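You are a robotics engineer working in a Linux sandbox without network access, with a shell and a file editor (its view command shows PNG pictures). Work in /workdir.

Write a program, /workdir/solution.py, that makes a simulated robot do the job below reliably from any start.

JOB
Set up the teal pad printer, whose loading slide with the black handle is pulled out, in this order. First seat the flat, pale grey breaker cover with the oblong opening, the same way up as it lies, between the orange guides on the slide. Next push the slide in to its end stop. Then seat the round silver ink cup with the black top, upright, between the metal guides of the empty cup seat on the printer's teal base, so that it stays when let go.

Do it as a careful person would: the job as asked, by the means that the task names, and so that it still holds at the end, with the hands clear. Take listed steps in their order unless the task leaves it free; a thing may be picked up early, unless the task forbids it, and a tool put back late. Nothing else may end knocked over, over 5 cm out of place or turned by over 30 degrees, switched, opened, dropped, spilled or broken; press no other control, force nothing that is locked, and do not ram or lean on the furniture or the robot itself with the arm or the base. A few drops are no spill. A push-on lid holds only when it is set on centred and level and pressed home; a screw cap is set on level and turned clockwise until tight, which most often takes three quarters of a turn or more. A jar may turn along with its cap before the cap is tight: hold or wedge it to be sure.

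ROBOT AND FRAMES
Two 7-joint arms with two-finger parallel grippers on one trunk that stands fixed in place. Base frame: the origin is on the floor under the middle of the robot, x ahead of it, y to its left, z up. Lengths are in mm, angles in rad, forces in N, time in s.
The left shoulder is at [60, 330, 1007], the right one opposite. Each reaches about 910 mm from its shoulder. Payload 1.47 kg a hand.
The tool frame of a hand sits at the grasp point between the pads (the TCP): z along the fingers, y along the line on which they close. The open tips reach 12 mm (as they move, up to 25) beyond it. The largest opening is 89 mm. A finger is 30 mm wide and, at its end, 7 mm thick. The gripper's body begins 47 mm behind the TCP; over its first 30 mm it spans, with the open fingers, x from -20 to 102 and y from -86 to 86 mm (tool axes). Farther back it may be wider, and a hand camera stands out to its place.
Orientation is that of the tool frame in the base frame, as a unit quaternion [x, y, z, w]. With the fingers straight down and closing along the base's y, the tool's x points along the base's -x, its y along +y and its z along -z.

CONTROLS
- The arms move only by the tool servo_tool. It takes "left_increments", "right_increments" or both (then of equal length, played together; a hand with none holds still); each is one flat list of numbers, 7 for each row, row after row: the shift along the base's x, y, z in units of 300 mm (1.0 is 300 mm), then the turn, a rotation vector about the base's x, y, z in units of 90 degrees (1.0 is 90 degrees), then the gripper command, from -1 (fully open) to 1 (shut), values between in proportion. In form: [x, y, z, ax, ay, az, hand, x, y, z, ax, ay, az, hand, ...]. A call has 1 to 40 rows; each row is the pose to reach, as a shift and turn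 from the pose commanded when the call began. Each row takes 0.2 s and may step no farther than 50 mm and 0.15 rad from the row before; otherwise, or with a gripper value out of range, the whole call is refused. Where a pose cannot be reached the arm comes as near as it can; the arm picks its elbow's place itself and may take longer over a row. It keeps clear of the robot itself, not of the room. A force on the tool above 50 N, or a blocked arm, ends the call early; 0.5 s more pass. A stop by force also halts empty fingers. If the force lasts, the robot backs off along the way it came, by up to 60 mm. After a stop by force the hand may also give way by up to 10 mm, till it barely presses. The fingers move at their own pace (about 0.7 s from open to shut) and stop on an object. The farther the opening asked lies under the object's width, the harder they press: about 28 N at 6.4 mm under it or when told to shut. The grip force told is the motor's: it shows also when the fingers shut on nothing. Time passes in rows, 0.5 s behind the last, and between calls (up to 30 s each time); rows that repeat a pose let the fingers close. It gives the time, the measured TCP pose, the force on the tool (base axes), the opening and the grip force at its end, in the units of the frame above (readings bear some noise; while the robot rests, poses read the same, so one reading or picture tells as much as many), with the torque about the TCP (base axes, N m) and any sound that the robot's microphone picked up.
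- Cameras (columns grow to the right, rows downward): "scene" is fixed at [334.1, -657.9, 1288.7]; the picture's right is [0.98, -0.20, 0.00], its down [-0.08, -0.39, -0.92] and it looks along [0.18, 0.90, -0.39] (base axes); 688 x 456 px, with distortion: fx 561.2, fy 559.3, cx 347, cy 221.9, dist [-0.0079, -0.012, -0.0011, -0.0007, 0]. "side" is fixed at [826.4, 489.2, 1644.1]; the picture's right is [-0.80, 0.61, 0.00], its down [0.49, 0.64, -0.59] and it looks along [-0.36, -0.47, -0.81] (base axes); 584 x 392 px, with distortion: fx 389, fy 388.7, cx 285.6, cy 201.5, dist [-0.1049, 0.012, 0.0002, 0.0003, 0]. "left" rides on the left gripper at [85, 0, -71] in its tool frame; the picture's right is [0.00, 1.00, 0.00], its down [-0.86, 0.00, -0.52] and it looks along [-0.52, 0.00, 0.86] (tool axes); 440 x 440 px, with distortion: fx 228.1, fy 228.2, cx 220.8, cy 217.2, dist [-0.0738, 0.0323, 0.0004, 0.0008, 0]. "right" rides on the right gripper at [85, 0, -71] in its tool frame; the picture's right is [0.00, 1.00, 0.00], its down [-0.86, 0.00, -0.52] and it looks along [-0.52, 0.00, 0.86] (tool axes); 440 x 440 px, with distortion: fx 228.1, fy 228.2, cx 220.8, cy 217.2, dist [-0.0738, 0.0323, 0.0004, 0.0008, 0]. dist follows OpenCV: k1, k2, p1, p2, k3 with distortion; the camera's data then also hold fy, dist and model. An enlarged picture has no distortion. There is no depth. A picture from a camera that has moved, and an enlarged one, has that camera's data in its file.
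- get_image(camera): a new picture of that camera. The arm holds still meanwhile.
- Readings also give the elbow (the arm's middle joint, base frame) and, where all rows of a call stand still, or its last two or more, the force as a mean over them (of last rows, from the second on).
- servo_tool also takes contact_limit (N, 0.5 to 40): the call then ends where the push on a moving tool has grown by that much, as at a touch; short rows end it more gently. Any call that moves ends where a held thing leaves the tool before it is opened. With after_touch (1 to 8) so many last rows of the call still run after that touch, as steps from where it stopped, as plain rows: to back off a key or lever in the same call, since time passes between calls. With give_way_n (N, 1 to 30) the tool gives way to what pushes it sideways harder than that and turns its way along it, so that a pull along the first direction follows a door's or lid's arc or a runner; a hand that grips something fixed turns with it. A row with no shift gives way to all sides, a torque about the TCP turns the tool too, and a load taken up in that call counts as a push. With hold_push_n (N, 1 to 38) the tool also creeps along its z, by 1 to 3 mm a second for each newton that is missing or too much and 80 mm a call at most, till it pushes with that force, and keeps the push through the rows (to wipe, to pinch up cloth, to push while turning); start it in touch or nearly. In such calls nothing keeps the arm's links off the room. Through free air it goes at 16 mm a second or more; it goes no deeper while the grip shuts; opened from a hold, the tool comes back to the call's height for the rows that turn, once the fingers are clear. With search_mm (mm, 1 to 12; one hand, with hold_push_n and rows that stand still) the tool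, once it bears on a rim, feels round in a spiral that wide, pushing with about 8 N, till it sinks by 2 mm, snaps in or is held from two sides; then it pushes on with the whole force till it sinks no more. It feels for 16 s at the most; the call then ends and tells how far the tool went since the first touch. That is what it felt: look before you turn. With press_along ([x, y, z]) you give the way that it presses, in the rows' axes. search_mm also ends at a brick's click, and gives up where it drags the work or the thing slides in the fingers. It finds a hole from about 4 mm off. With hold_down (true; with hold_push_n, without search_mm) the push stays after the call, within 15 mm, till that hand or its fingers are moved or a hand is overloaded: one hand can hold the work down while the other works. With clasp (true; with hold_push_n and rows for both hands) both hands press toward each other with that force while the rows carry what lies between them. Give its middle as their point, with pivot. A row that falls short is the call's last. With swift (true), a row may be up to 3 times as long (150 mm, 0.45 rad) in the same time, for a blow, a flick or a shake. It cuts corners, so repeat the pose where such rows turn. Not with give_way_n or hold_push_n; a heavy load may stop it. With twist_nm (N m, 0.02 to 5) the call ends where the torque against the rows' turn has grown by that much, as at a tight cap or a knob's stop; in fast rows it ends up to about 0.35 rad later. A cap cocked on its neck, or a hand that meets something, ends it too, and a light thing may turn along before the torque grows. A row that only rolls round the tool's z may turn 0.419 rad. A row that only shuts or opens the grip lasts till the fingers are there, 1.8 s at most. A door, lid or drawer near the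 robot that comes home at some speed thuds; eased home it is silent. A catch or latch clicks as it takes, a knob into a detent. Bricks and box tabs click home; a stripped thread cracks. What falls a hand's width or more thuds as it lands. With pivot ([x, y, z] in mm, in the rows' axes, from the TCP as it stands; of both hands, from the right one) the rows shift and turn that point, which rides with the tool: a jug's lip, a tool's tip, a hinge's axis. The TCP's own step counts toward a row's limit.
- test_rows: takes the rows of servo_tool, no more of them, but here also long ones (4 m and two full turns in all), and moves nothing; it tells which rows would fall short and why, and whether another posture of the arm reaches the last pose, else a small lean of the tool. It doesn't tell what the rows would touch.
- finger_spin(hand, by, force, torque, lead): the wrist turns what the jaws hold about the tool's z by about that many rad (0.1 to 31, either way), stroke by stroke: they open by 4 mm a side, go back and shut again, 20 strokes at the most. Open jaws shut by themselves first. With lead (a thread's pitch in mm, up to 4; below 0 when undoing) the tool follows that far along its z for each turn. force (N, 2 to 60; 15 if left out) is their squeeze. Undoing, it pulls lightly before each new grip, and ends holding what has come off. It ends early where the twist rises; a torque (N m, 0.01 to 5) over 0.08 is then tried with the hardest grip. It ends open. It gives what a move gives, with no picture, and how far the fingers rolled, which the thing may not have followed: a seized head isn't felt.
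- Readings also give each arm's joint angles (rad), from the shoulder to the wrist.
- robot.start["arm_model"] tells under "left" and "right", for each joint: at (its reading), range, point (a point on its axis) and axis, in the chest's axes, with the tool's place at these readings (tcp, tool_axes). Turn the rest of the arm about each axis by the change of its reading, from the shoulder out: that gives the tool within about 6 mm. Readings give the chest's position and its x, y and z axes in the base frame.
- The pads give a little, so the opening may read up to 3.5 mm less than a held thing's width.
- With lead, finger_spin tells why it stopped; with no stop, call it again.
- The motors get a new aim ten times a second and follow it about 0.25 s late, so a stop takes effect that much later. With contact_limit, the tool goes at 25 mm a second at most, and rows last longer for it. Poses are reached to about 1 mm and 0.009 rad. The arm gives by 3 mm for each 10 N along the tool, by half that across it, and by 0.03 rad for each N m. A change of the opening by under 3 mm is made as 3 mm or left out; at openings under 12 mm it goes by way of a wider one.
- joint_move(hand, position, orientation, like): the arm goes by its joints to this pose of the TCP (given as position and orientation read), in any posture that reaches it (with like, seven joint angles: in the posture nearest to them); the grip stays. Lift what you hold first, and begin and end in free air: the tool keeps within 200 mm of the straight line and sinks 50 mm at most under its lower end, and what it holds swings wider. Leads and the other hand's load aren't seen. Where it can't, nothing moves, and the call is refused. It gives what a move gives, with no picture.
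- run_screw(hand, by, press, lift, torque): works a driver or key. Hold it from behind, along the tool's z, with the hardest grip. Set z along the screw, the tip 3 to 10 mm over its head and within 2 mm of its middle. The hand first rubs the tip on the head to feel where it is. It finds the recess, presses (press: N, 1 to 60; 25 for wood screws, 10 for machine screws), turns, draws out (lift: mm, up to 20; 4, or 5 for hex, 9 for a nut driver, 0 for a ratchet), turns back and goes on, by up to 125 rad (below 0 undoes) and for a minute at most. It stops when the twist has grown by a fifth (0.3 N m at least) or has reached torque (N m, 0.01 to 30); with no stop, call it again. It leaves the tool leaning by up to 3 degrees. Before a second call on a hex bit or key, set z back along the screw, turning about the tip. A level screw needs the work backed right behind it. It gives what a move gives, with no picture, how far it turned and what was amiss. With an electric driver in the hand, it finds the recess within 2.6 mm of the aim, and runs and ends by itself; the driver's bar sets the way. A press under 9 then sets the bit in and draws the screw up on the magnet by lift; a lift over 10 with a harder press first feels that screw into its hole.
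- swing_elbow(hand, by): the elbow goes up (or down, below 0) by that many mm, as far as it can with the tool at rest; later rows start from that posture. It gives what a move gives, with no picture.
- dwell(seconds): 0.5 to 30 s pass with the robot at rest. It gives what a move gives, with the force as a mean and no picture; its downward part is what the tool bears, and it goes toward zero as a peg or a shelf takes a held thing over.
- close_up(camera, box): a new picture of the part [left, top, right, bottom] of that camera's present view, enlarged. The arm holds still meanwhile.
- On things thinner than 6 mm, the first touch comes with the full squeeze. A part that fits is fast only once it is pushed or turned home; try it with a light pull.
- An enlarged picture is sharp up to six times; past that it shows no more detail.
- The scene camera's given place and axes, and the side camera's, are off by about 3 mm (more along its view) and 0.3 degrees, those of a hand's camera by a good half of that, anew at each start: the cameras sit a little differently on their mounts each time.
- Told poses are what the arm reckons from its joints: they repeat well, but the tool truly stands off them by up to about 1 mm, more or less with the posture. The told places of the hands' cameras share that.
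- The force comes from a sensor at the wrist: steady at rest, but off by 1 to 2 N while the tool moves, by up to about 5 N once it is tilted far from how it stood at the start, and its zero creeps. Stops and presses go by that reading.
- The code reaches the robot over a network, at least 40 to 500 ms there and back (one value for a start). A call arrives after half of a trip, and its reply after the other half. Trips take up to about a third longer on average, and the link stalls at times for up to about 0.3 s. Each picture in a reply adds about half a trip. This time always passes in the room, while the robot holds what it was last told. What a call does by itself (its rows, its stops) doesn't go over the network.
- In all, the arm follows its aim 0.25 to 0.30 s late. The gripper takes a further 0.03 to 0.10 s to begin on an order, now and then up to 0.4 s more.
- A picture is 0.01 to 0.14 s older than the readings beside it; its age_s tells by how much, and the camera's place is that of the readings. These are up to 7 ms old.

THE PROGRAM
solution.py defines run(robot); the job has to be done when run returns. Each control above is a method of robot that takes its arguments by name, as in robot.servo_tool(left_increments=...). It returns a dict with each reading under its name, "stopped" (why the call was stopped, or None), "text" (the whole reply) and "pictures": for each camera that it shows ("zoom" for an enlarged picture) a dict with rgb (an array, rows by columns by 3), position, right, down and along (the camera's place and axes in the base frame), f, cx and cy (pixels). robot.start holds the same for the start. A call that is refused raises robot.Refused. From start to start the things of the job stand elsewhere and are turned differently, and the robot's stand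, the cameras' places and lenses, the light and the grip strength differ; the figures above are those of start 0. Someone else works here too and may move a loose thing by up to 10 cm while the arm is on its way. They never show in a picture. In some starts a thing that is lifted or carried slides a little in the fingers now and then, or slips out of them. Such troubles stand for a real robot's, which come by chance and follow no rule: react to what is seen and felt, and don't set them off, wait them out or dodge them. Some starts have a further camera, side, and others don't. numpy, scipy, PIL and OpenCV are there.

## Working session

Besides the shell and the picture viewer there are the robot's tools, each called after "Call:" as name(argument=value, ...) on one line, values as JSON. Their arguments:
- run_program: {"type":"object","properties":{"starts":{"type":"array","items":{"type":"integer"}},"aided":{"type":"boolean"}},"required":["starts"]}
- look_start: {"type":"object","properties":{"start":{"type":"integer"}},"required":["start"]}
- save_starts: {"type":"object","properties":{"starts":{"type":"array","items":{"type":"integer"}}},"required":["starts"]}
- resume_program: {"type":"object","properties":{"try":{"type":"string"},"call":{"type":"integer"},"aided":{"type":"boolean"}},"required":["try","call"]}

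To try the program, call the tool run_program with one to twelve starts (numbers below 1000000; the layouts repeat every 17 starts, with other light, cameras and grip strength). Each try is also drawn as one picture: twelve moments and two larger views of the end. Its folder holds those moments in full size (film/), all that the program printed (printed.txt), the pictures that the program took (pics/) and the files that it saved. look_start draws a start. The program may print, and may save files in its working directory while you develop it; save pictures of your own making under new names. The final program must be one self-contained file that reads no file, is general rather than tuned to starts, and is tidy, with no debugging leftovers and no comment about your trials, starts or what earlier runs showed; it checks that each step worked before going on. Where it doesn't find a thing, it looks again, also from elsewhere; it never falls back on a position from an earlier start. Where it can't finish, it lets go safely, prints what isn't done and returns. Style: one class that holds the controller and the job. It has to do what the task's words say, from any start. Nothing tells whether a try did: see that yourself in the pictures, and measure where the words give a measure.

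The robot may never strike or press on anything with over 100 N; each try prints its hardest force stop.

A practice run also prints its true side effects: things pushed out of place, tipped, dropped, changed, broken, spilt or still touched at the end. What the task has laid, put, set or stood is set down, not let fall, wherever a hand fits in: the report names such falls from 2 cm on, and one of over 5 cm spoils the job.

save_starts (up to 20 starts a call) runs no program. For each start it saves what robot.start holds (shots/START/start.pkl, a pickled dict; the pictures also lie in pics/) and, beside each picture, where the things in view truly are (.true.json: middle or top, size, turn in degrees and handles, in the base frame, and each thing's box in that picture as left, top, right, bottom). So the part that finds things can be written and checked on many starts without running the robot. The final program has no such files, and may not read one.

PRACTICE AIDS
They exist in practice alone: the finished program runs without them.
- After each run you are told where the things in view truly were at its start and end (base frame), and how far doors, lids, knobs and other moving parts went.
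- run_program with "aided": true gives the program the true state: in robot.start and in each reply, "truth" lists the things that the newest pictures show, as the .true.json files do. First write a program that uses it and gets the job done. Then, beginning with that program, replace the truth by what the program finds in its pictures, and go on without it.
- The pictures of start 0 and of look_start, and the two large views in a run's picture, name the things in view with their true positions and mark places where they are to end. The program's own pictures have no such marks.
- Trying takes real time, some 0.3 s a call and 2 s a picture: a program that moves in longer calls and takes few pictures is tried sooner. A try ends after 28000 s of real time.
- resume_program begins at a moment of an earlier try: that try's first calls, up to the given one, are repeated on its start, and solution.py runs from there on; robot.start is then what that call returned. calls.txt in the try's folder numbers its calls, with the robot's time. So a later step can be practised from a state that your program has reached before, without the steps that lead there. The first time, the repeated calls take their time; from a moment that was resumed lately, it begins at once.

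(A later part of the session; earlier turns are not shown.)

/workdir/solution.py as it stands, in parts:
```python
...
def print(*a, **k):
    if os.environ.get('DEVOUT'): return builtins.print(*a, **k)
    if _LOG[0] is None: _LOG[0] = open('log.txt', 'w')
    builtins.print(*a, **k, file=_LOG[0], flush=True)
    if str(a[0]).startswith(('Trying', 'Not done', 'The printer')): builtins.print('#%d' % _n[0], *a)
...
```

Call:
run_program(starts=[78,79,80,81,82,83,84,86,89])

```text
start 78: the program ran to its end; ended at 163 s after 65 calls; force stops 0; side effects: none; picture: runs/033_start78/film.png
truly, at the start (base frame, mm): blank breaker cover middle [541.0, -213.0, 830.0], turned 125.0 degrees; pad printer fixture top [640.0, 94.0, 876.0], turned -90.0 degrees; pad printer loading slide middle [605.0, 94.0, 872.0], slid to 130.0 (shut 0.0, open 130.0); ink cup middle [555.0, 360.0, 848.0], turned -49.0 degrees; ink cup seat top [780.0, 300.0, 870.0], turned -90.0 degrees; pad printer power switch middle [675.0, -46.0, 905.0], turned to 0.0 degrees (shut 0.0, open 90.0); pad printer print button middle [681.0, -134.0, 905.0], slid to -0.0 (shut 0.0, open 2.0); thirty-two amp unmarked breaker handle middle [741.0, 418.0, 893.0], turned to -18.0 degrees (shut -18.0, open 18.0); pad printer printing pad middle [770.0, 130.0, 1000.0], slid to -0.0 (shut 0.0, open 70.0); lens cloth middle [554.0, 598.0, 821.0], its own corners [[476.0, 661.0, 824.0], [491.0, 524.0, 821.0], [628.0, 536.0, 824.0], [613.0, 673.0, 821.0]], 100% lying open; unmarked circuit breaker middle [750.0, 418.0, 852.0], turned -92.0 degrees
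truly, at the end (base frame, mm): blank breaker cover middle [773.0, 95.0, 886.0], turned -180.0 degrees; pad printer fixture top [770.0, 94.0, 876.0], turned -90.0 degrees; pad printer loading slide middle [735.0, 94.0, 872.0], slid to -0.0 (shut 0.0, open 130.0); ink cup middle [782.0, 300.0, 898.0], turned -49.0 degrees; ink cup seat top [780.0, 300.0, 870.0], turned -90.0 degrees; lens cloth middle [554.0, 598.0, 821.0], its own corners [[476.0, 661.0, 824.0], [491.0, 524.0, 821.0], [628.0, 536.0, 824.0], [613.0, 673.0, 821.0]], 100% lying open; thirty-two amp unmarked breaker handle middle [741.0, 418.0, 893.0], turned to -18.0 degrees (shut -18.0, open 18.0); pad printer print button middle [681.0, -134.0, 905.0], slid to -0.0 (shut 0.0, open 2.0)
truly, parts that move: pad printer loading slide slides from 0 (shut) to 130 (open) mm: 130 at the start, -0 to 130 on the way, -0 at the end; pad printer power switch turns from 0 (shut) to 90 (open) degrees: 0 at the start, 0 to 0 on the way, 0 at the end; pad printer print button slides from 0 (shut) to 2 (open) mm: -0 at the start, -0 to -0 on the way, -0 at the end; thirty-two amp unmarked breaker handle turns from -18 (shut) to 18 (open) degrees: -18 at the start, -18 to -18 on the way, -18 at the end; pad printer printing pad slides from 0 (shut) to 70 (open) mm: -0 at the start, -0 to -0 on the way, -0 at the end; hundred twenty-five amp unmarked breaker handle turns from -18 (shut) to 18 (open) degrees: -18 at the start, -18 to -18 on the way, -18 at the end; sixty-three amp breaker handle turns from -18 (shut) to 18 (open) degrees: -18 at the start, -18 to -18 on the way, -18 at the end
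#16 Trying to seat the breaker cover: a finger touched something on its way round the breaker cover
#65 The printer is set up.

start 79: the program ran to its end; ended at 188 s after 71 calls; force stops 0; side effects: none; picture: runs/033_start79/film.png
truly, at the start (base frame, mm): blank breaker cover middle [580.0, -159.0, 830.0], turned -117.0 degrees; pad printer fixture top [640.0, -6.0, 876.0], turned -90.0 degrees; pad printer loading slide middle [605.0, -6.0, 872.0], slid to 130.0 (shut 0.0, open 130.0); ink cup middle [485.0, 272.0, 848.0], turned -20.0 degrees; ink cup seat top [780.0, 200.0, 870.0], turned -90.0 degrees; pad printer power switch middle [675.0, -146.0, 905.0], turned to 0.0 degrees (shut 0.0, open 90.0); pad printer print button middle [681.0, -234.0, 905.0], slid to -0.0 (shut 0.0, open 2.0)
truly, at the end (base frame, mm): blank breaker cover middle [772.0, -6.0, 886.0], turned 179.0 degrees; pad printer fixture top [770.0, -6.0, 876.0], turned -90.0 degrees; pad printer loading slide middle [735.0, -6.0, 872.0], slid to -0.0 (shut 0.0, open 130.0); ink cup middle [780.0, 200.0, 898.0], turned -46.0 degrees; ink cup seat top [780.0, 200.0, 870.0], turned -90.0 degrees; lens cloth middle [554.0, 498.0, 821.0], its own corners [[476.0, 561.0, 824.0], [491.0, 424.0, 821.0], [628.0, 436.0, 824.0], [613.0, 573.0, 821.0]], 100% lying open; pad printer print button middle [681.0, -234.0, 905.0], slid to -0.0 (shut 0.0, open 2.0); pad printer power switch middle [675.0, -146.0, 905.0], turned to 0.0 degrees (shut 0.0, open 90.0); thirty-two amp unmarked breaker handle middle [741.0, 324.0, 893.0], turned to -18.0 degrees (shut -18.0, open 18.0); hundred twenty-five amp unmarked breaker handle middle [741.0, 434.0, 893.0], turned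 to -18.0 degrees (shut -18.0, open 18.0)
truly, parts that move: pad printer loading slide slides from 0 (shut) to 130 (open) mm: 130 at the start, -0 to 130 on the way, -0 at the end; pad printer power switch turns from 0 (shut) to 90 (open) degrees: 0 at the start, 0 to 0 on the way, 0 at the end; pad printer print button slides from 0 (shut) to 2 (open) mm: -0 at the start, -0 to -0 on the way, -0 at the end; pad printer printing pad slides from 0 (shut) to 70 (open) mm: -0 at the start, -0 to -0 on the way, -0 at the end; thirty-two amp unmarked breaker handle turns from -18 (shut) to 18 (open) degrees: -18 at the start, -18 to -18 on the way, -18 at the end; hundred twenty-five amp unmarked breaker handle turns from -18 (shut) to 18 (open) degrees: -18 at the start, -18 to -18 on the way, -18 at the end; sixty-three amp breaker handle turns from -18 (shut) to 18 (open) degrees: -18 at the start, -18 to -18 on the way, -18 at the end
#71 The printer is set up.

start 80: the program ran to its end; ended at 163 s after 56 calls; force stops 0; side effects: none; picture: runs/033_start80/film.png
truly, at the start (base frame, mm): blank breaker cover middle [582.0, -264.0, 830.0], turned -66.0 degrees; pad printer fixture top [640.0, 44.0, 876.0], turned -90.0 degrees; pad printer loading slide middle [605.0, 44.0, 872.0], slid to 130.0 (shut 0.0, open 130.0); ink cup middle [491.0, 161.0, 848.0], turned 149.0 degrees; ink cup seat top [780.0, 250.0, 870.0], turned -90.0 degrees; pad printer power switch middle [675.0, -96.0, 905.0], turned to 0.0 degrees (shut 0.0, open 90.0); pad printer print button middle [681.0, -184.0, 905.0], slid to -0.0 (shut 0.0, open 2.0)
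truly, at the end (base frame, mm): blank breaker cover middle [769.0, 43.0, 886.0], turned 0.0 degrees; pad printer fixture top [770.0, 44.0, 876.0], turned -90.0 degrees; pad printer loading slide middle [735.0, 44.0, 872.0], slid to -0.0 (shut 0.0, open 130.0); ink cup middle [781.0, 250.0, 898.0], turned 149.0 degrees; ink cup seat top [780.0, 250.0, 870.0], turned -90.0 degrees; lens cloth middle [554.0, 548.0, 821.0], its own corners [[476.0, 611.0, 824.0], [491.0, 474.0, 821.0], [628.0, 486.0, 824.0], [613.0, 623.0, 821.0]], 100% lying open; pad printer print button middle [681.0, -184.0, 905.0], slid to -0.0 (shut 0.0, open 2.0); thirty-two amp unmarked breaker handle middle [741.0, 380.0, 893.0], turned to -18.0 degrees (shut -18.0, open 18.0)
truly, parts that move: pad printer loading slide slides from 0 (shut) to 130 (open) mm: 130 at the start, -0 to 130 on the way, -0 at the end; pad printer power switch turns from 0 (shut) to 90 (open) degrees: 0 at the start, 0 to 0 on the way, 0 at the end; pad printer print button slides from 0 (shut) to 2 (open) mm: -0 at the start, -0 to -0 on the way, -0 at the end; pad printer printing pad slides from 0 (shut) to 70 (open) mm: -0 at the start, -0 to -0 on the way, -0 at the end; thirty-two amp unmarked breaker handle turns from -18 (shut) to 18 (open) degrees: -18 at the start, -18 to -18 on the way, -18 at the end
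#56 The printer is set up.

start 81: the program ran to its end; ended at 167 s after 63 calls; force stops 0; side effects: none; picture: runs/033_start81/film.png
truly, at the start (base frame, mm): blank breaker cover middle [573.0, -279.0, 830.0], turned -121.0 degrees; pad printer fixture top [640.0, 94.0, 876.0], turned -90.0 degrees; pad printer loading slide middle [605.0, 94.0, 872.0], slid to 130.0 (shut 0.0, open 130.0); ink cup middle [507.0, 446.0, 848.0], turned 8.0 degrees; ink cup seat top [780.0, 300.0, 870.0], turned -90.0 degrees; pad printer power switch middle [675.0, -46.0, 905.0], turned to 0.0 degrees (shut 0.0, open 90.0); pad printer print button middle [681.0, -134.0, 905.0], slid to -0.0 (shut 0.0, open 2.0); pad printer printing pad middle [770.0, 130.0, 1000.0], slid to -0.0 (shut 0.0, open 70.0)
truly, at the end (base frame, mm): blank breaker cover middle [772.0, 94.0, 886.0], turned 0.0 degrees; pad printer loading slide middle [735.0, 94.0, 872.0], slid to -0.0 (shut 0.0, open 130.0); ink cup middle [781.0, 300.0, 898.0], turned 8.0 degrees; ink cup seat top [780.0, 300.0, 870.0], turned -90.0 degrees; lens cloth middle [554.0, 598.0, 821.0], its own corners [[476.0, 661.0, 824.0], [491.0, 524.0, 821.0], [628.0, 536.0, 824.0], [613.0, 673.0, 821.0]], 100% lying open; pad printer print button middle [681.0, -134.0, 905.0], slid to -0.0 (shut 0.0, open 2.0); thirty-two amp unmarked breaker handle middle [741.0, 466.0, 893.0], turned to -18.0 degrees (shut -18.0, open 18.0)
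truly, parts that move: pad printer loading slide slides from 0 (shut) to 130 (open) mm: 130 at the start, -0 to 130 on the way, -0 at the end; pad printer power switch turns from 0 (shut) to 90 (open) degrees: 0 at the start, 0 to 0 on the way, 0 at the end; pad printer print button slides from 0 (shut) to 2 (open) mm: -0 at the start, -0 to -0 on the way, -0 at the end; pad printer printing pad slides from 0 (shut) to 70 (open) mm: -0 at the start, -0 to -0 on the way, -0 at the end; thirty-two amp unmarked breaker handle turns from -18 (shut) to 18 (open) degrees: -18 at the start, -18 to -18 on the way, -18 at the end
#63 The printer is set up.

start 82: the program ran to its end; ended at 138 s after 54 calls; force stops 0; side effects: none; picture: runs/033_start82/film.png
truly, at the start (base frame, mm): blank breaker cover middle [583.0, -266.0, 830.0], turned -103.0 degrees; pad printer fixture top [640.0, 95.0, 876.0], turned -90.0 degrees; pad printer loading slide middle [605.0, 95.0, 872.0], slid to 130.0 (shut 0.0, open 130.0); ink cup middle [607.0, 380.0, 848.0], turned 151.0 degrees; ink cup seat top [780.0, 300.0, 870.0], turned -90.0 degrees; pad printer power switch middle [675.0, -46.0, 905.0], turned to 0.0 degrees (shut 0.0, open 90.0); pad printer print button middle [681.0, -134.0, 905.0], slid to -0.0 (shut 0.0, open 2.0); pad printer printing pad middle [770.0, 130.0, 1000.0], slid to -0.0 (shut 0.0, open 70.0)
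truly, at the end (base frame, mm): blank breaker cover middle [773.0, 95.0, 886.0], turned 0.0 degrees; pad printer loading slide middle [735.0, 95.0, 872.0], slid to -0.0 (shut 0.0, open 130.0); ink cup middle [781.0, 300.0, 898.0], turned 151.0 degrees; ink cup seat top [780.0, 300.0, 870.0], turned -90.0 degrees; lens cloth middle [554.0, 598.0, 821.0], its own corners [[476.0, 661.0, 824.0], [491.0, 524.0, 821.0], [628.0, 536.0, 824.0], [613.0, 673.0, 821.0]], 100% lying open; pad printer print button middle [681.0, -134.0, 905.0], slid to -0.0 (shut 0.0, open 2.0)
truly, parts that move: pad printer loading slide slides from 0 (shut) to 130 (open) mm: 130 at the start, -0 to 130 on the way, -0 at the end; pad printer power switch turns from 0 (shut) to 90 (open) degrees: 0 at the start, 0 to 0 on the way, 0 at the end; pad printer print button slides from 0 (shut) to 2 (open) mm: -0 at the start, -0 to -0 on the way, -0 at the end; pad printer printing pad slides from 0 (shut) to 70 (open) mm: -0 at the start, -0 to -0 on the way, -0 at the end
#54 The printer is set up.

start 83: the program ran to its end; ended at 161 s after 62 calls; force stops 0; side effects: none; picture: runs/033_start83/film.png
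truly, at the start (base frame, mm): blank breaker cover middle [554.0, -274.0, 830.0], turned -122.0 degrees; pad printer fixture top [640.0, 94.0, 876.0], turned -90.0 degrees; pad printer loading slide middle [605.0, 94.0, 872.0], slid to 130.0 (shut 0.0, open 130.0); ink cup middle [492.0, 466.0, 848.0], turned 159.0 degrees; ink cup seat top [780.0, 300.0, 870.0], turned -90.0 degrees; pad printer power switch middle [675.0, -46.0, 905.0], turned to 0.0 degrees (shut 0.0, open 90.0); pad printer printing pad middle [770.0, 130.0, 1000.0], slid to -0.0 (shut 0.0, open 70.0); pad printer print button middle [681.0, -134.0, 905.0], slid to -0.0 (shut 0.0, open 2.0)
truly, at the end (base frame, mm): blank breaker cover middle [769.0, 94.0, 886.0], turned 0.0 degrees; pad printer fixture top [770.0, 94.0, 876.0], turned -90.0 degrees; pad printer loading slide middle [735.0, 94.0, 872.0], slid to -0.0 (shut 0.0, open 130.0); ink cup middle [781.0, 300.0, 898.0], turned 159.0 degrees; ink cup seat top [780.0, 300.0, 870.0], turned -90.0 degrees; lens cloth middle [554.0, 598.0, 821.0], its own corners [[476.0, 661.0, 824.0], [491.0, 524.0, 821.0], [628.0, 536.0, 824.0], [613.0, 673.0, 821.0]], 100% lying open; pad printer print button middle [681.0, -134.0, 905.0], slid to -0.0 (shut 0.0, open 2.0)
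truly, parts that move: pad printer loading slide slides from 0 (shut) to 130 (open) mm: 130 at the start, -0 to 130 on the way, -0 at the end; pad printer power switch turns from 0 (shut) to 90 (open) degrees: 0 at the start, 0 to 0 on the way, 0 at the end; pad printer printing pad slides from 0 (shut) to 70 (open) mm: -0 at the start, -0 to -0 on the way, -0 at the end; pad printer print button slides from 0 (shut) to 2 (open) mm: -0 at the start, -0 to -0 on the way, -0 at the end; thirty-two amp unmarked breaker handle turns from -18 (shut) to 18 (open) degrees: -18 at the start, -18 to -18 on the way, -18 at the end; hundred twenty-five amp unmarked breaker handle turns from -18 (shut) to 18 (open) degrees: -18 at the start, -18 to -18 on the way, -18 at the end; sixty-three amp breaker handle turns from -18 (shut) to 18 (open) degrees: -18 at the start, -18 to -18 on the way, -18 at the end
#62 The printer is set up.

start 84: the program ran to its end; ended at 143 s after 52 calls; force stops 0; side effects: none; picture: runs/033_start84/film.png
truly, at the start (base frame, mm): blank breaker cover middle [564.0, -265.0, 830.0], turned 149.0 degrees; pad printer fixture top [640.0, -6.0, 876.0], turned -90.0 degrees; pad printer loading slide middle [605.0, -6.0, 872.0], slid to 130.0 (shut 0.0, open 130.0); ink cup middle [499.0, 205.0, 848.0], turned -163.0 degrees; ink cup seat top [780.0, 200.0, 870.0], turned -90.0 degrees; pad printer power switch middle [675.0, -146.0, 905.0], turned to 0.0 degrees (shut 0.0, open 90.0); pad printer print button middle [681.0, -234.0, 905.0], slid to -0.0 (shut 0.0, open 2.0)
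truly, at the end (base frame, mm): blank breaker cover middle [771.0, -6.0, 886.0], turned 180.0 degrees; pad printer loading slide middle [735.0, -6.0, 872.0], slid to -0.0 (shut 0.0, open 130.0); ink cup middle [781.0, 200.0, 898.0], turned -163.0 degrees; ink cup seat top [780.0, 200.0, 870.0], turned -90.0 degrees; lens cloth middle [554.0, 498.0, 821.0], its own corners [[476.0, 561.0, 824.0], [491.0, 424.0, 821.0], [628.0, 436.0, 824.0], [613.0, 573.0, 821.0]], 100% lying open; pad printer print button middle [681.0, -234.0, 905.0], slid to -0.0 (shut 0.0, open 2.0); pad printer power switch middle [675.0, -146.0, 905.0], turned to 0.0 degrees (shut 0.0, open 90.0)
truly, parts that move: pad printer loading slide slides from 0 (shut) to 130 (open) mm: 130 at the start, -0 to 130 on the way, -0 at the end; pad printer power switch turns from 0 (shut) to 90 (open) degrees: 0 at the start, 0 to 0 on the way, 0 at the end; pad printer print button slides from 0 (shut) to 2 (open) mm: -0 at the start, -0 to -0 on the way, -0 at the end; pad printer printing pad slides from 0 (shut) to 70 (open) mm: -0 at the start, -0 to -0 on the way, -0 at the end
#52 The printer is set up.

start 86: the program ran to its end; ended at 353 s after 145 calls; force stops 0; side effects: none; picture: runs/033_start86/film.png
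truly, at the start (base frame, mm): blank breaker cover middle [636.0, -225.0, 830.0], turned -17.0 degrees; pad printer fixture top [690.0, 94.0, 876.0], turned -90.0 degrees; pad printer loading slide middle [655.0, 94.0, 872.0], slid to 130.0 (shut 0.0, open 130.0); ink cup middle [574.0, 378.0, 848.0], turned 154.0 degrees; ink cup seat top [830.0, 300.0, 870.0], turned -90.0 degrees; pad printer power switch middle [725.0, -46.0, 905.0], turned to 0.0 degrees (shut 0.0, open 90.0); pad printer print button middle [731.0, -134.0, 905.0], slid to -0.0 (shut 0.0, open 2.0)
truly, at the end (base frame, mm): blank breaker cover middle [822.0, 93.0, 886.0], turned 0.0 degrees; pad printer fixture top [820.0, 94.0, 876.0], turned -90.0 degrees; pad printer loading slide middle [785.0, 94.0, 872.0], slid to -0.0 (shut 0.0, open 130.0); ink cup middle [831.0, 301.0, 898.0], turned 153.0 degrees; ink cup seat top [830.0, 300.0, 870.0], turned -90.0 degrees; lens cloth middle [604.0, 598.0, 821.0], its own corners [[526.0, 661.0, 824.0], [541.0, 524.0, 821.0], [678.0, 536.0, 824.0], [663.0, 673.0, 821.0]], 100% lying open
truly, parts that move: pad printer loading slide slides from 0 (shut) to 130 (open) mm: 130 at the start, -0 to 130 on the way, -0 at the end; pad printer power switch turns from 0 (shut) to 90 (open) degrees: 0 at the start, 0 to 0 on the way, 0 at the end; pad printer print button slides from 0 (shut) to 2 (open) mm: -0 at the start, -0 to -0 on the way, -0 at the end; pad printer printing pad slides from 0 (shut) to 70 (open) mm: -0 at the start, -0 to -0 on the way, -0 at the end; thirty-two amp unmarked breaker handle turns from -18 (shut) to 18 (open) degrees: -18 at the start, -18 to -18 on the way, -18 at the end; hundred twenty-five amp unmarked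 breaker handle turns from -18 (shut) to 18 (open) degrees: -18 at the start, -18 to -18 on the way, -18 at the end; sixty-three amp breaker handle turns from -18 (shut) to 18 (open) degrees: -18 at the start, -18 to -18 on the way, -18 at the end
#24 Trying to seat the breaker cover: the breaker cover slipped out of the fingers
#39 Trying to seat the breaker cover: the breaker cover slipped out of the fingers
#54 Trying to seat the breaker cover: the breaker cover slipped out of the fingers
#125 Trying to seat the ink cup: the ink cup slipped out of the fingers
#145 The printer is set up.

start 89: the program ran to its end; ended at 161 s after 67 calls; force stops 0; side effects: none; picture: runs/033_start89/film.png
truly, at the start (base frame, mm): blank breaker cover middle [618.0, -102.0, 830.0], turned -41.0 degrees; pad printer fixture top [690.0, 95.0, 876.0], turned -90.0 degrees; pad printer loading slide middle [655.0, 95.0, 872.0], slid to 130.0 (shut 0.0, open 130.0); ink cup middle [539.0, 353.0, 848.0], turned -5.0 degrees; ink cup seat top [830.0, 300.0, 870.0], turned -90.0 degrees; pad printer power switch middle [725.0, -46.0, 905.0], turned to 0.0 degrees (shut 0.0, open 90.0); pad printer print button middle [731.0, -134.0, 905.0], slid to -0.0 (shut 0.0, open 2.0)
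truly, at the end (base frame, mm): blank breaker cover middle [821.0, 95.0, 886.0], turned 1.0 degrees; pad printer fixture top [820.0, 95.0, 876.0], turned -90.0 degrees; pad printer loading slide middle [785.0, 95.0, 872.0], slid to 0.0 (shut 0.0, open 130.0); ink cup middle [831.0, 300.0, 898.0], turned -5.0 degrees; ink cup seat top [830.0, 300.0, 870.0], turned -90.0 degrees; lens cloth middle [604.0, 598.0, 821.0], its own corners [[526.0, 661.0, 824.0], [541.0, 524.0, 821.0], [678.0, 536.0, 824.0], [663.0, 673.0, 821.0]], 100% lying open
truly, parts that move: pad printer loading slide slides from 0 (shut) to 130 (open) mm: 130 at the start, 0 to 130 on the way, 0 at the end; pad printer power switch turns from 0 (shut) to 90 (open) degrees: 0 at the start, 0 to 0 on the way, 0 at the end; pad printer print button slides from 0 (shut) to 2 (open) mm: -0 at the start, -0 to -0 on the way, -0 at the end; pad printer printing pad slides from 0 (shut) to 70 (open) mm: -0 at the start, -0 to -0 on the way, -0 at the end; thirty-two amp unmarked breaker handle turns from -18 (shut) to 18 (open) degrees: -18 at the start, -18 to -18 on the way, -18 at the end; hundred twenty-five amp unmarked breaker handle turns from -18 (shut) to 18 (open) degrees: -18 at the start, -18 to -18 on the way, -18 at the end
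#67 The printer is set up.
```

```bash
cd /workdir && ./build.sh && wc -l solution.py && awk 'length>120' solution.py | wc -l && grep -n "open(\|pickle\|truth\|dev\b" solution.py | head; python3 -c "import ast;ast.parse(open('solution.py').read());print('ok')"; cat build.sh
```

```text
1119 solution.py
1119 solution.py
0
ok
#!/bin/bash
cd /workdir; cat src/[a-d]_*.py > solution.py
for x in "$@"; do cat src/z_$x.py >> solution.py; done
python3 -c "import solution" && wc -l solution.py
```

```bash
cd /workdir && sed -n 1,420p solution.py
```

```text
"""Set up the pad printer: seat the cover, push the slide in, seat the ink cup.

Lengths are in mm and angles in degrees.  A pose is a 4 x 4 matrix.  The printer's
frame lies midway between the orange guides of the pulled-out slide, on the slide's
top, with x pointing into the printer.  A loose thing's frame lies in the middle of
its underside.
"""
from collections import Counter, deque
from contextlib import suppress
from functools import partial
from itertools import cycle, islice, product
from operator import itemgetter

import cv2
import numpy as np
from numpy.linalg import inv, norm
from scipy.ndimage import map_coordinates, maximum_filter
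from scipy.sparse.csgraph import dijkstra
from scipy.spatial.transform import Rotation


# ---------------------------------------------------------------- geometry

TIPPED = 10     # a thing that leans by more than this is not upright


def frame(x=0.0, y=0.0, z=0.0, yaw=0.0):
    c, s = np.cos(np.radians(yaw)), np.sin(np.radians(yaw))
    return np.array([[c, -s, 0, x], [s, c, 0, y], [0, 0, 1, z], [0, 0, 0, 1]], float)


def rigid(position, rotation):
    pose = frame(*position)
    pose[:3, :3] = rotation.as_matrix()
    return pose


def turned(axis, angle):
    return rigid((0, 0, 0), Rotation.from_euler(axis, angle, degrees=True))


def hand_frame(x, y, z, facing, tilt):
    """A tool pose whose camera side heads to `facing`, its fingers tilted that way."""
    return rigid((x, y, z), Rotation.from_euler("ZYX", [facing, -tilt, 180], degrees=True))


def apply(pose, points):
    return np.asarray(points, float) @ np.swapaxes(pose[..., :3, :3], -1, -2) + (
        pose[..., None, :3, 3] if pose.ndim > 2 else pose[:3, 3])


def turn_between(a, b):
    """The rotation vector (rad, base axes) that turns pose a into pose b."""
    return Rotation.from_matrix(b[:3, :3] @ a[:3, :3].T).as_rotvec()


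def distance(a, b):
    return norm(a[:3, 3] - b[:3, 3])


def lean(pose):
    return np.degrees(np.arccos(np.clip(pose[2, 2], -1, 1)))


def yaw_of(pose):
    return np.degrees(np.arctan2(pose[1, 0], pose[0, 0]))


def facing_of(tool):
    return np.degrees(np.arctan2(tool[..., 0, 1], -tool[..., 1, 1]))


def level(pose):
    return frame(*pose[:3, 3], yaw_of(pose))


def wrap(angle):
    return (angle + 180) % 360 - 180


def rectangle(x0, x1, y0, y1):
    return np.array([(x0, y0), (x1, y0), (x1, y1), (x0, y1)], float)


def disc(radius, x=0.0, y=0.0):
    sides = max(8, int(radius * 1.5))
    angles = np.arange(sides) * 2 * np.pi / sides
    return radius / np.cos(np.pi / sides) * np.c_[np.cos(angles), np.sin(angles)] + (x, y)


def bracket(half_x, half_y, gap, wall, side):
    """A C-shaped guide round one end of a nest, open towards the nest's middle."""
    half = [(half_x, half_y), (half_x, gap), (half_x + wall, gap), (half_x + wall, half_y + wall)]
    return side * np.array(half + [(-x, y) for x, y in half[::-1]], float)


def arc(radius, z, angles):
    return np.c_[radius * np.cos(angles), radius * np.sin(angles), np.full_like(angles, z)]


def trace(line):
    """Points about 4 mm apart along a chain of corners, and its direction at each."""
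    sides = np.diff(line, axis=0)
    lengths = norm(sides, axis=1) + 1e-9
    counts = np.maximum(lengths // 4, 1).astype(int)
    side = np.repeat(np.arange(len(sides)), counts)
    part = (np.arange(len(side)) - (np.cumsum(counts) - counts)[side] + 0.5) / counts[side]
    return line[side] + part[:, None] * sides[side], (sides / lengths[:, None])[side]


def capsule(a, b, radius):
    """A chain of balls (x, y, z, radius) from a to b."""
    count = 1 + int(np.ceil(norm(np.subtract(b, a)) / max(radius, 7)))
    return np.linspace([*a, radius], [*b, radius], count)


def moved_balls(pose, balls):
    return np.c_[apply(pose, balls[:, :3]), balls[:, 3]]


def placed(pose, boxes):
    """Boxes (x0, x1, y0, y1, z0, z1) at a pose, each as (base-to-box pose, half size)."""
    spans = np.reshape(boxes, (-1, 3, 2))
    return [(inv(pose @ frame(*span.mean(1))), (span[:, 1] - span[:, 0]) / 2) for span in spans]


def rising_over(pose, boxes):
    """The boxes that are in the way at this pose, leaving out what an upright thing rests on there."""
    return [(to_box, half) for to_box, half in boxes
            if lean(pose) > TIPPED or inv(to_box)[2, 3] + half[2] > pose[2, 3] + 4]


def gaps(poses, balls, boxes):
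    """The least gap between the balls and each box, for each pose of the balls."""
    centres = apply(poses, balls[:, :3])
    least = []
    for to_box, half in boxes:
        outside = np.abs(apply(to_box, centres)) - half
        gap = norm(np.maximum(outside, 0), axis=-1) + np.minimum(outside.max(-1), 0)
        least.append((gap - balls[:, 3]).min(-1))
    return np.stack(least, -1)


def crowding(room):
    """The cost of having only these gaps to the boxes."""
    return (150 * np.exp(-np.maximum(room, -25) / 6)).sum(-1)


# ---------------------------------------------------------------- the robot

HANDS = ("left", "right")
SHOULDERS = {"left": np.array([60, 330, 1007]), "right": np.array([60, -330, 1007])}
OPEN = 89
PARKED = {"left": hand_frame(380, 360, 1130, 0, 25), "right": hand_frame(380, -360, 1130, 0, 25)}
PARKED_JOINTS = [0, -0.9, 0, 2.4, 0, 1.2, 0]
LOOKOUTS = (("left", hand_frame(420, 60, 1110, 0, 35)), ("right", PARKED["right"]), ("left", PARKED["left"]),
            ("right", hand_frame(470, -170, 1080, 30, 30)), ("left", hand_frame(470, 260, 1080, -30, 30)))
# The linkage swings, so the fingertips and the knuckles move with the opening.
OPENINGS = (0, 30, 40, 60, 75, 89)
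TIP_REACH = (24.4, 24.4, 23.8, 21.3, 17.6, 12.3)
KNUCKLE_Y = (53, 66, 70, 78, 83, 87)
KNUCKLE_Z = (-37, -45, -48, -55, -61, -67)


def tip_reach(opening):
    return np.interp(opening, OPENINGS, TIP_REACH)


def hand_balls(opening):
    """The hand as balls in the tool frame."""
    tip, jaw = tip_reach(opening), opening / 2
    knuckle = (0, np.interp(opening, OPENINGS, KNUCKLE_Y) - 11, np.interp(opening, OPENINGS, KNUCKLE_Z))
    half = np.vstack(
        [capsule((x, jaw + 3.5, tip - 3.5), (x, jaw + 3.5, tip - 36), 3.7) for x in (-12, 0, 12)]
        + [capsule((0, jaw + 5, tip - 15), (0, jaw + 5, tip - 42), 8.5),
           capsule((0, jaw + 5, tip - 42), knuckle, 11),
           capsule(knuckle, (0, 40, -100), 12),
           capsule((0, 0, -70), (0, 30, -70), 25),
           capsule((0, 18, -95), (0, 18, -150), 38)])
    return np.vstack([half, half * (1, -1, 1, 1),
                      capsule((-42, 0, -92), (-42, 0, -106), 19),
                      capsule((86, 0, -73), (86, 0, -73), 24),
                      capsule((80, 0, -85), (37, 0, -125), 14),
                      capsule((0, 0, -170), (0, 0, -270), 50)])


# ---------------------------------------------------------------- the printer and its parts

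BENCH = -56
STROKE = 130
ASIDE = 114     # so far the slide is pushed in to bare the bench under it
PUSH_AT, PULL_AT = (-177, 0, 27), (-95, 0, 31)     # the grasp point, with the shut fingers against the slide
PRINTER_BOXES = (
    (50, 290, -275, -95, -56, 212),     # control box with its lamps
    (18, 50, -158, -122, 10, 48),       # power switch
    (32, 50, -242, -214, 15, 43),       # print button
    (30, 50, -275, -95, -56, -44),      # feet
    (85, 400, -15, 85, 190, 430),       # head
    (90, 170, -4, 76, 119, 130),        # pad holder
    (102, 158, 8, 64, 80, 190),         # printing pad and its rod
    (30, 400, -85, 152, -56, -22),      # base
    (70, 305, 148, 264, -56, -6))       # block under the cup seat
SLIDE_BOXES = (
    (-108, 73, -83, 83, -12, 0),        # plate
    (-120, -108, -87, 87, -13, 24),     # front plate
    (-164, -120, -51, 51, 6, 18))       # handle
GUIDE_BOXES = ((-48.5, 48.5, 42, 76, 0, 8), (-48.5, 48.5, -76, -42, 0, 8))
BENCH_BOX = (-200, 500, -900, 900, -200, BENCH)
# Room that the hands stay out of: the bench itself, and its back, where other work lies.
KEEP_OUT = ((-200, 500, -900, 900, -200, -66), (40, 500, 287, 900, -56, 35))

# Free places on the bench, beside the slide, where a thing can wait for a better grip.
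WAITING_PLACES = [frame(-110, side * y, BENCH) for side in (-1, 1) for y in (190, 240, 300)]

# A shape is a list of upright prisms: (outline, bottom, top, channel, sign).  The bottom
# edge is looked for where the wall shows, else the top edge.  The sign tells whether the
# prism is higher or lower in that channel than what is round it (0: either).
PALE, WARM = 0, 1
GUIDES = [(bracket(40.8, 68.3, 42.7, 7.4, side), 1.3, 7.8, WARM, 1) for side in (1, -1)]
SEAT = [(rectangle(-60.2, 160.2, -50.2, 50.2), 0.3, 0.3, WARM, 1)] + [
    (bracket(36.2, 36.2, 22.3, 7.8, side), 7.5, 7.5, PALE, 0) for side in (1, -1)]
COVER_SHAPE = ([(rectangle(-37.5, 37.5, -65, 65), 0, 20, PALE, 1), (rectangle(-17, 17, -24, 24), 20, 21.5, PALE, -1)]
               + [(disc(5.75, x, y), 20, 20, PALE, -1) for x in (-23, 0, 23) for y in (-56, 56)]
               + [(disc(2.75, x, y), 20, 20, PALE, -1) for x in (-31, 31) for y in (-20, 20)])
CUP_SHAPE = [(disc(30), 48, 48, PALE, 1), (disc(33), 0, np.nan, PALE, 1), (disc(15.8), 48, 56, PALE, -1)]
CUP_ON_ITS_SIDE = frame(-24, 0, 33) @ turned("y", 94)
CUP_ON_ITS_TOP = frame(z=56) @ turned("y", 180)
CUP_ON_ITS_RIM = frame(z=56.5) @ turned("y", 150.6)


def prism_edges(shape, eye, shaded):
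    """A shape's edges as seen from above: rows of point, direction, way out, channel and sign.

    A pale thing that is shaded may be darker than what is round it.
    """
    rows = []
    for outline, bottom, top, channel, sign in shape:
        points, ways = trace(np.c_[outline, np.zeros(len(outline))][np.arange(-1, len(outline))])
        outward = np.cross(ways, (0, 0, 1))
        points[:, 2] = np.where(((eye - points) * outward).sum(1) > 0, bottom, top)
        rows.append(np.c_[points, ways, outward, np.full((len(points), 2), (channel, min(sign, not shaded)))])
    return np.vstack(rows)


def cup_edges(eye, shaded):
    """The cup's edges as seen from any side.  From low down, its outline and its bright flange show."""
    reach = norm(eye[:2])
    rise = (eye[2] - 48) / reach
    if rise > 0.6:
        return prism_edges(CUP_SHAPE, eye, shaded)
    towards, half = np.arctan2(eye[1], eye[0]), np.arccos(min(30 / reach, 0.9))
    near, far = towards + np.linspace(-half, half, 22), towards - np.linspace(half, 2 * np.pi - half, 24)
    top = arc(30, 48, far if rise > 0 else near)
    lines = [(np.vstack([arc(30, 10, near[:1]), top, arc(30, 10, near[-1:])]), 24),
             (arc(33, 0, near if rise > -0.6 else far), 24),
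             (arc(33, 7.5, near), -500) if rise > -1.4 else (arc(33, 0, near), 0)]
    rows = []
    for line, inside in lines:
        points, ways = trace(line)
        at_underside = points + (eye - points) * points[:, 2:] / (points[:, 2:] - eye[2])
        behind_flange = (eye[2] < 0) & (points[:, 2] > 8) & (norm(at_underside, axis=1) < 35)
        rows.append(np.c_[points, ways, points - (0, 0, inside), np.full((len(points), 2), (PALE, 1))][~behind_flange])
    return np.vstack(rows + [prism_edges(CUP_SHAPE[-1:], eye, shaded)] * int(rise > 0.25))


def cover_grip(along, tilt):
    """A grip across the cover, with the fingertips' lowest corner just over its underside."""
    tips = hand_frame(0, along, 3.5 + 15 * abs(np.sin(np.radians(tilt))), 90, tilt)
    return dict(pose=tips @ frame(z=-tip_reach(75)), opening=OPEN, width=75, cost=abs(along) / 3 + tilt ** 2 / 25)


def cover_hook(along, facing, tilt):
    """No grip, but a corner of the shut fingertips dipped into the cover's opening, to draw it along."""
    corner = hand_frame(0, along, 14, facing, tilt)
    return dict(pose=corner @ frame(x=15, z=-tip_reach(0)), opening=0, width=0, cost=200)


def cup_grip(pose, width, cost):
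    return dict(pose=pose, opening=width + 22, width=width, cost=cost)


def posture(shape, yaws, planes, size, poses, slack):
    """How to search for a thing: what it looks like, at which yaws, on which planes of what half size.

    Wherever that shows, the thing's edges are fitted from each of `poses`, with this slack.
    """
    return dict(shape=shape, yaws=yaws, planes=planes, size=size, poses=poses, slack=slack)


RESTING, TUMBLED = (20, 20, 5, 2, 2, 20), (20, 20, 15, 10, 10, 20)
LEVELS = [frame(z=z) for z in (BENCH, -20, 2)]
SLOPES = [frame(-50, 83 * side) @ turned("x", -angle * side) for side in (-1, 1) for angle in range(15, 80, 10)]

# A thing's first posture is the upright one; the others are how it may lie after a fall.
COVER = dict(
    name="breaker cover",
    edges=partial(prism_edges, COVER_SHAPE),
    postures=[posture(COVER_SHAPE, range(0, 180, 10), LEVELS, (350, 700), [frame()], RESTING),
              posture(COVER_SHAPE, range(0, 180, 10), SLOPES, (180, 160), [frame()], TUMBLED)],
    spins=(0, 180),
    slabs=[(0, (-37.5, 37.5, -65, 65, 0, 20))],
    balls=np.vstack([capsule((x, -56, 10), (x, 56, 10), 10) for x in (-28.5, 0, 28.5)]),
    grips=([cover_grip(along, tilt) for along in (0, -16, 16, -34, 34, -52, 52) for tilt in (0, 15, 30, -15)]
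           + [cover_grip(along, 55) for along in (-34, -52)]
           + [cover_hook(along, facing, tilt) for along, facing in ((-6, 0), (6, 0), (0, 90)) for tilt in (40, 55)]),
    sideways=[],
    nest=partial(prism_edges, GUIDES),
    nest_places=[frame(x) for x in np.linspace(0, STROKE, 10)],
    sights=(30, 0, 50),
    retreat=42)

CUP = dict(
    name="ink cup",
    edges=cup_edges,
    postures=[posture(CUP_SHAPE, [0], LEVELS, (350, 700), [frame()], RESTING),
              posture([(disc(29), 31, 31, PALE, 1)], [0], LEVELS[::2], (350, 700),
                      [frame(yaw=yaw) @ frame(x) @ CUP_ON_ITS_SIDE for yaw in range(0, 360, 30) for x in (0, 16)],
                      TUMBLED),
              posture([(disc(33), 56, 56, PALE, 1)], [0], LEVELS[:1], (350, 700),
                      [CUP_ON_ITS_TOP] + [frame(yaw=yaw) @ CUP_ON_ITS_RIM for yaw in range(0, 360, 45)], TUMBLED)],
    spins=range(0, 360, 15),
    slabs=[(yaw, (-29, 29, -15, 15, 0, 52)) for yaw in (0, 60, 120)],
    balls=np.vstack([np.c_[disc(25), np.full((37, 2), (z, 7))][::2] for z in (7, 24, 41)]),
    grips=([cup_grip(hand_frame(0, 0, 38, 0, tilt), 60, abs(tilt - 30)) for tilt in (30, 15, 45, 0)]
           # A cup on its side is stood up with a steep grip, or first moved clear by its two ends.
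           + [cup_grip(hand_frame(x, 0, z, 0, tilt), 60, z + 12)
              for x, z, tilt in ((-6, 38, 55), (-6, 38, 68), (6, 38, -30), (10, 52, -30))]
           + [cup_grip(frame(-6, 0, 28) @ turned("y", 90) @ frame(yaw=yaw), 56, 80) for yaw in (90, -90)]
           # A cup on its top is first laid on its side.
           + [cup_grip(inv(CUP_ON_ITS_TOP) @ hand_frame(x, 0, 29, 0, tilt), 60, 50)
              for x, tilt in ((-10, 56), (-7, 65))]),
    sideways=[frame(yaw=yaw) @ CUP_ON_ITS_SIDE for yaw in (0, 90, -90)],
    nest=partial(prism_edges, SEAT),
    nest_places=[frame(140, 206, -6)],
    sights=(0, 30),
    retreat=62)


def thing_boxes(thing, pose):
    return [box for yaw, slab in thing["slabs"] for box in placed(pose @ frame(yaw=yaw), slab)]


# ---------------------------------------------------------------- vision

def channels(picture):
    red, green, blue = np.moveaxis(picture["rgb"].astype(np.float32), -1, 0)
    warm = red - (green + blue) / 2
    return np.stack([cv2.GaussianBlur(layer, (0, 0), 0.6) for layer in (red + warm / 2, warm)])


def project(view, points):
    """Pixel columns and rows of points; NaN where a point is not in the picture."""
    x, y, z = np.moveaxis((points - view["position"]) @ np.c_[view["right"], view["down"], view["along"]], -1, 0)
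    z = np.where(z > 0.4 * np.hypot(x, y), z, np.nan)
    x, y = x / z, y / z
    k1, k2, p1, p2, k3 = view.get("dist", np.zeros(5))
    r2 = x * x + y * y
    radial = 1 + r2 * (k1 + r2 * (k2 + r2 * k3))
    column = view["cx"] - 0.5 + view["f"] * (x * radial + 2 * p1 * x * y + p2 * (r2 + 2 * x * x))
    row = view["cy"] - 0.5 + view.get("fy", view["f"]) * (y * radial + 2 * p2 * x * y + p1 * (r2 + 2 * y * y))
    rows, columns = view["rgb"].shape[:2]
    inside = (column > 2) & (column < columns - 3) & (row > 2) & (row < rows - 3)
    return np.where(inside[..., None], np.stack([column, row], -1), np.nan)


def hidden(view, points, boxes):
    """Which points the hands or the boxes hide from the camera."""
    eye = view["position"]
    rays = points - eye
    length = norm(rays, axis=1, keepdims=True)
    centres, radii = view["balls"][:, :3] - eye, view["balls"][:, 3]
    along = rays / length @ centres.T
    passing = (centres ** 2).sum(1) - along ** 2
    blocked = ((passing < (radii + 1) ** 2) & (along > 2 * radii) & (along < length)).any(1)
    for to_box, half in boxes:
        origin = apply(to_box, eye)
        local = rays @ to_box[:3, :3].T + 1e-9
        ends = np.stack([(-half - origin) / local, (half - origin) / local])
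        enter, leave = ends.min(0).max(1), ends.max(0).min(1)
        blocked |= (enter < leave) & (enter > 0) & (enter < 1 - 8 / length[:, 0])
    return blocked


def match_edges(view, samples, pose, span, boxes):
    """Look across each visible edge sample, `span` mm each way, for the picture's edge.

    Gives the samples' numbers, their misses (mm), how the misses change with the pose
    (shift and turn in its own axes), a pixel's size (mm), and whether an edge was there.
    """
    points = apply(pose, samples[:, :3])
    pixels = project(view, points)
    flow = np.stack([(project(view, points + 0.1 * axis) - pixels) / 0.1 for axis in pose[:3, :3].T], -1)
    seen = np.flatnonzero(np.isfinite(flow).all((1, 2)) & ~hidden(view, points, boxes))
    pixels, flow = pixels[seen], flow[seen]
    local, ways, outward, channel, sign = np.hsplit(samples[seen], (3, 6, 9, 10))

    tangent = np.einsum("nij,nj->ni", flow, ways)
    across = tangent[:, ::-1] * (1, -1) / norm(tangent, axis=1, keepdims=True)
    gain = np.einsum("ni,nij->nj", across, flow)
    across *= np.sign((gain * outward).sum(1))[:, None]
    gain = np.einsum("ni,nij->nj", across, flow)
    pixel = 1 / norm(gain, axis=1)
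    ticks = np.linspace(-1, 1, 33)
    offsets = ticks * (span / pixel + 1.5)[:, None]

    def sample(shift):
        at = pixels[:, None] + (offsets + shift)[..., None] * across[:, None]
        layer = np.broadcast_to(channel, offsets.shape)
        return map_coordinates(view["layers"], [layer, at[..., 1], at[..., 0]], order=1, mode="nearest")

    step = sample(-1) - sample(1)
    step = np.where(sign == 0, np.abs(step), step * sign)
    peak = (step[:, 1:-1] >= step[:, :-2]) & (step[:, 1:-1] > step[:, 2:])
    best = 1 + np.argmax(peak * step[:, 1:-1] * (1 - 0.5 * ticks[1:-1] ** 2), axis=1)
    each = np.arange(len(seen))
    before, top, after = (step[each, best + k] for k in (-1, 0, 1))
    fraction = np.clip((before - after) / np.minimum(2 * (before - 2 * top + after), -1e-6), -1, 1)
    miss = (offsets[each, best] + fraction * (offsets[:, 1] - offsets[:, 0])) * pixel
    unit = gain * pixel[:, None]
    return seen, miss, np.c_[unit, np.cross(local, unit)], pixel, peak[each, best - 1] & (top > 9)
```

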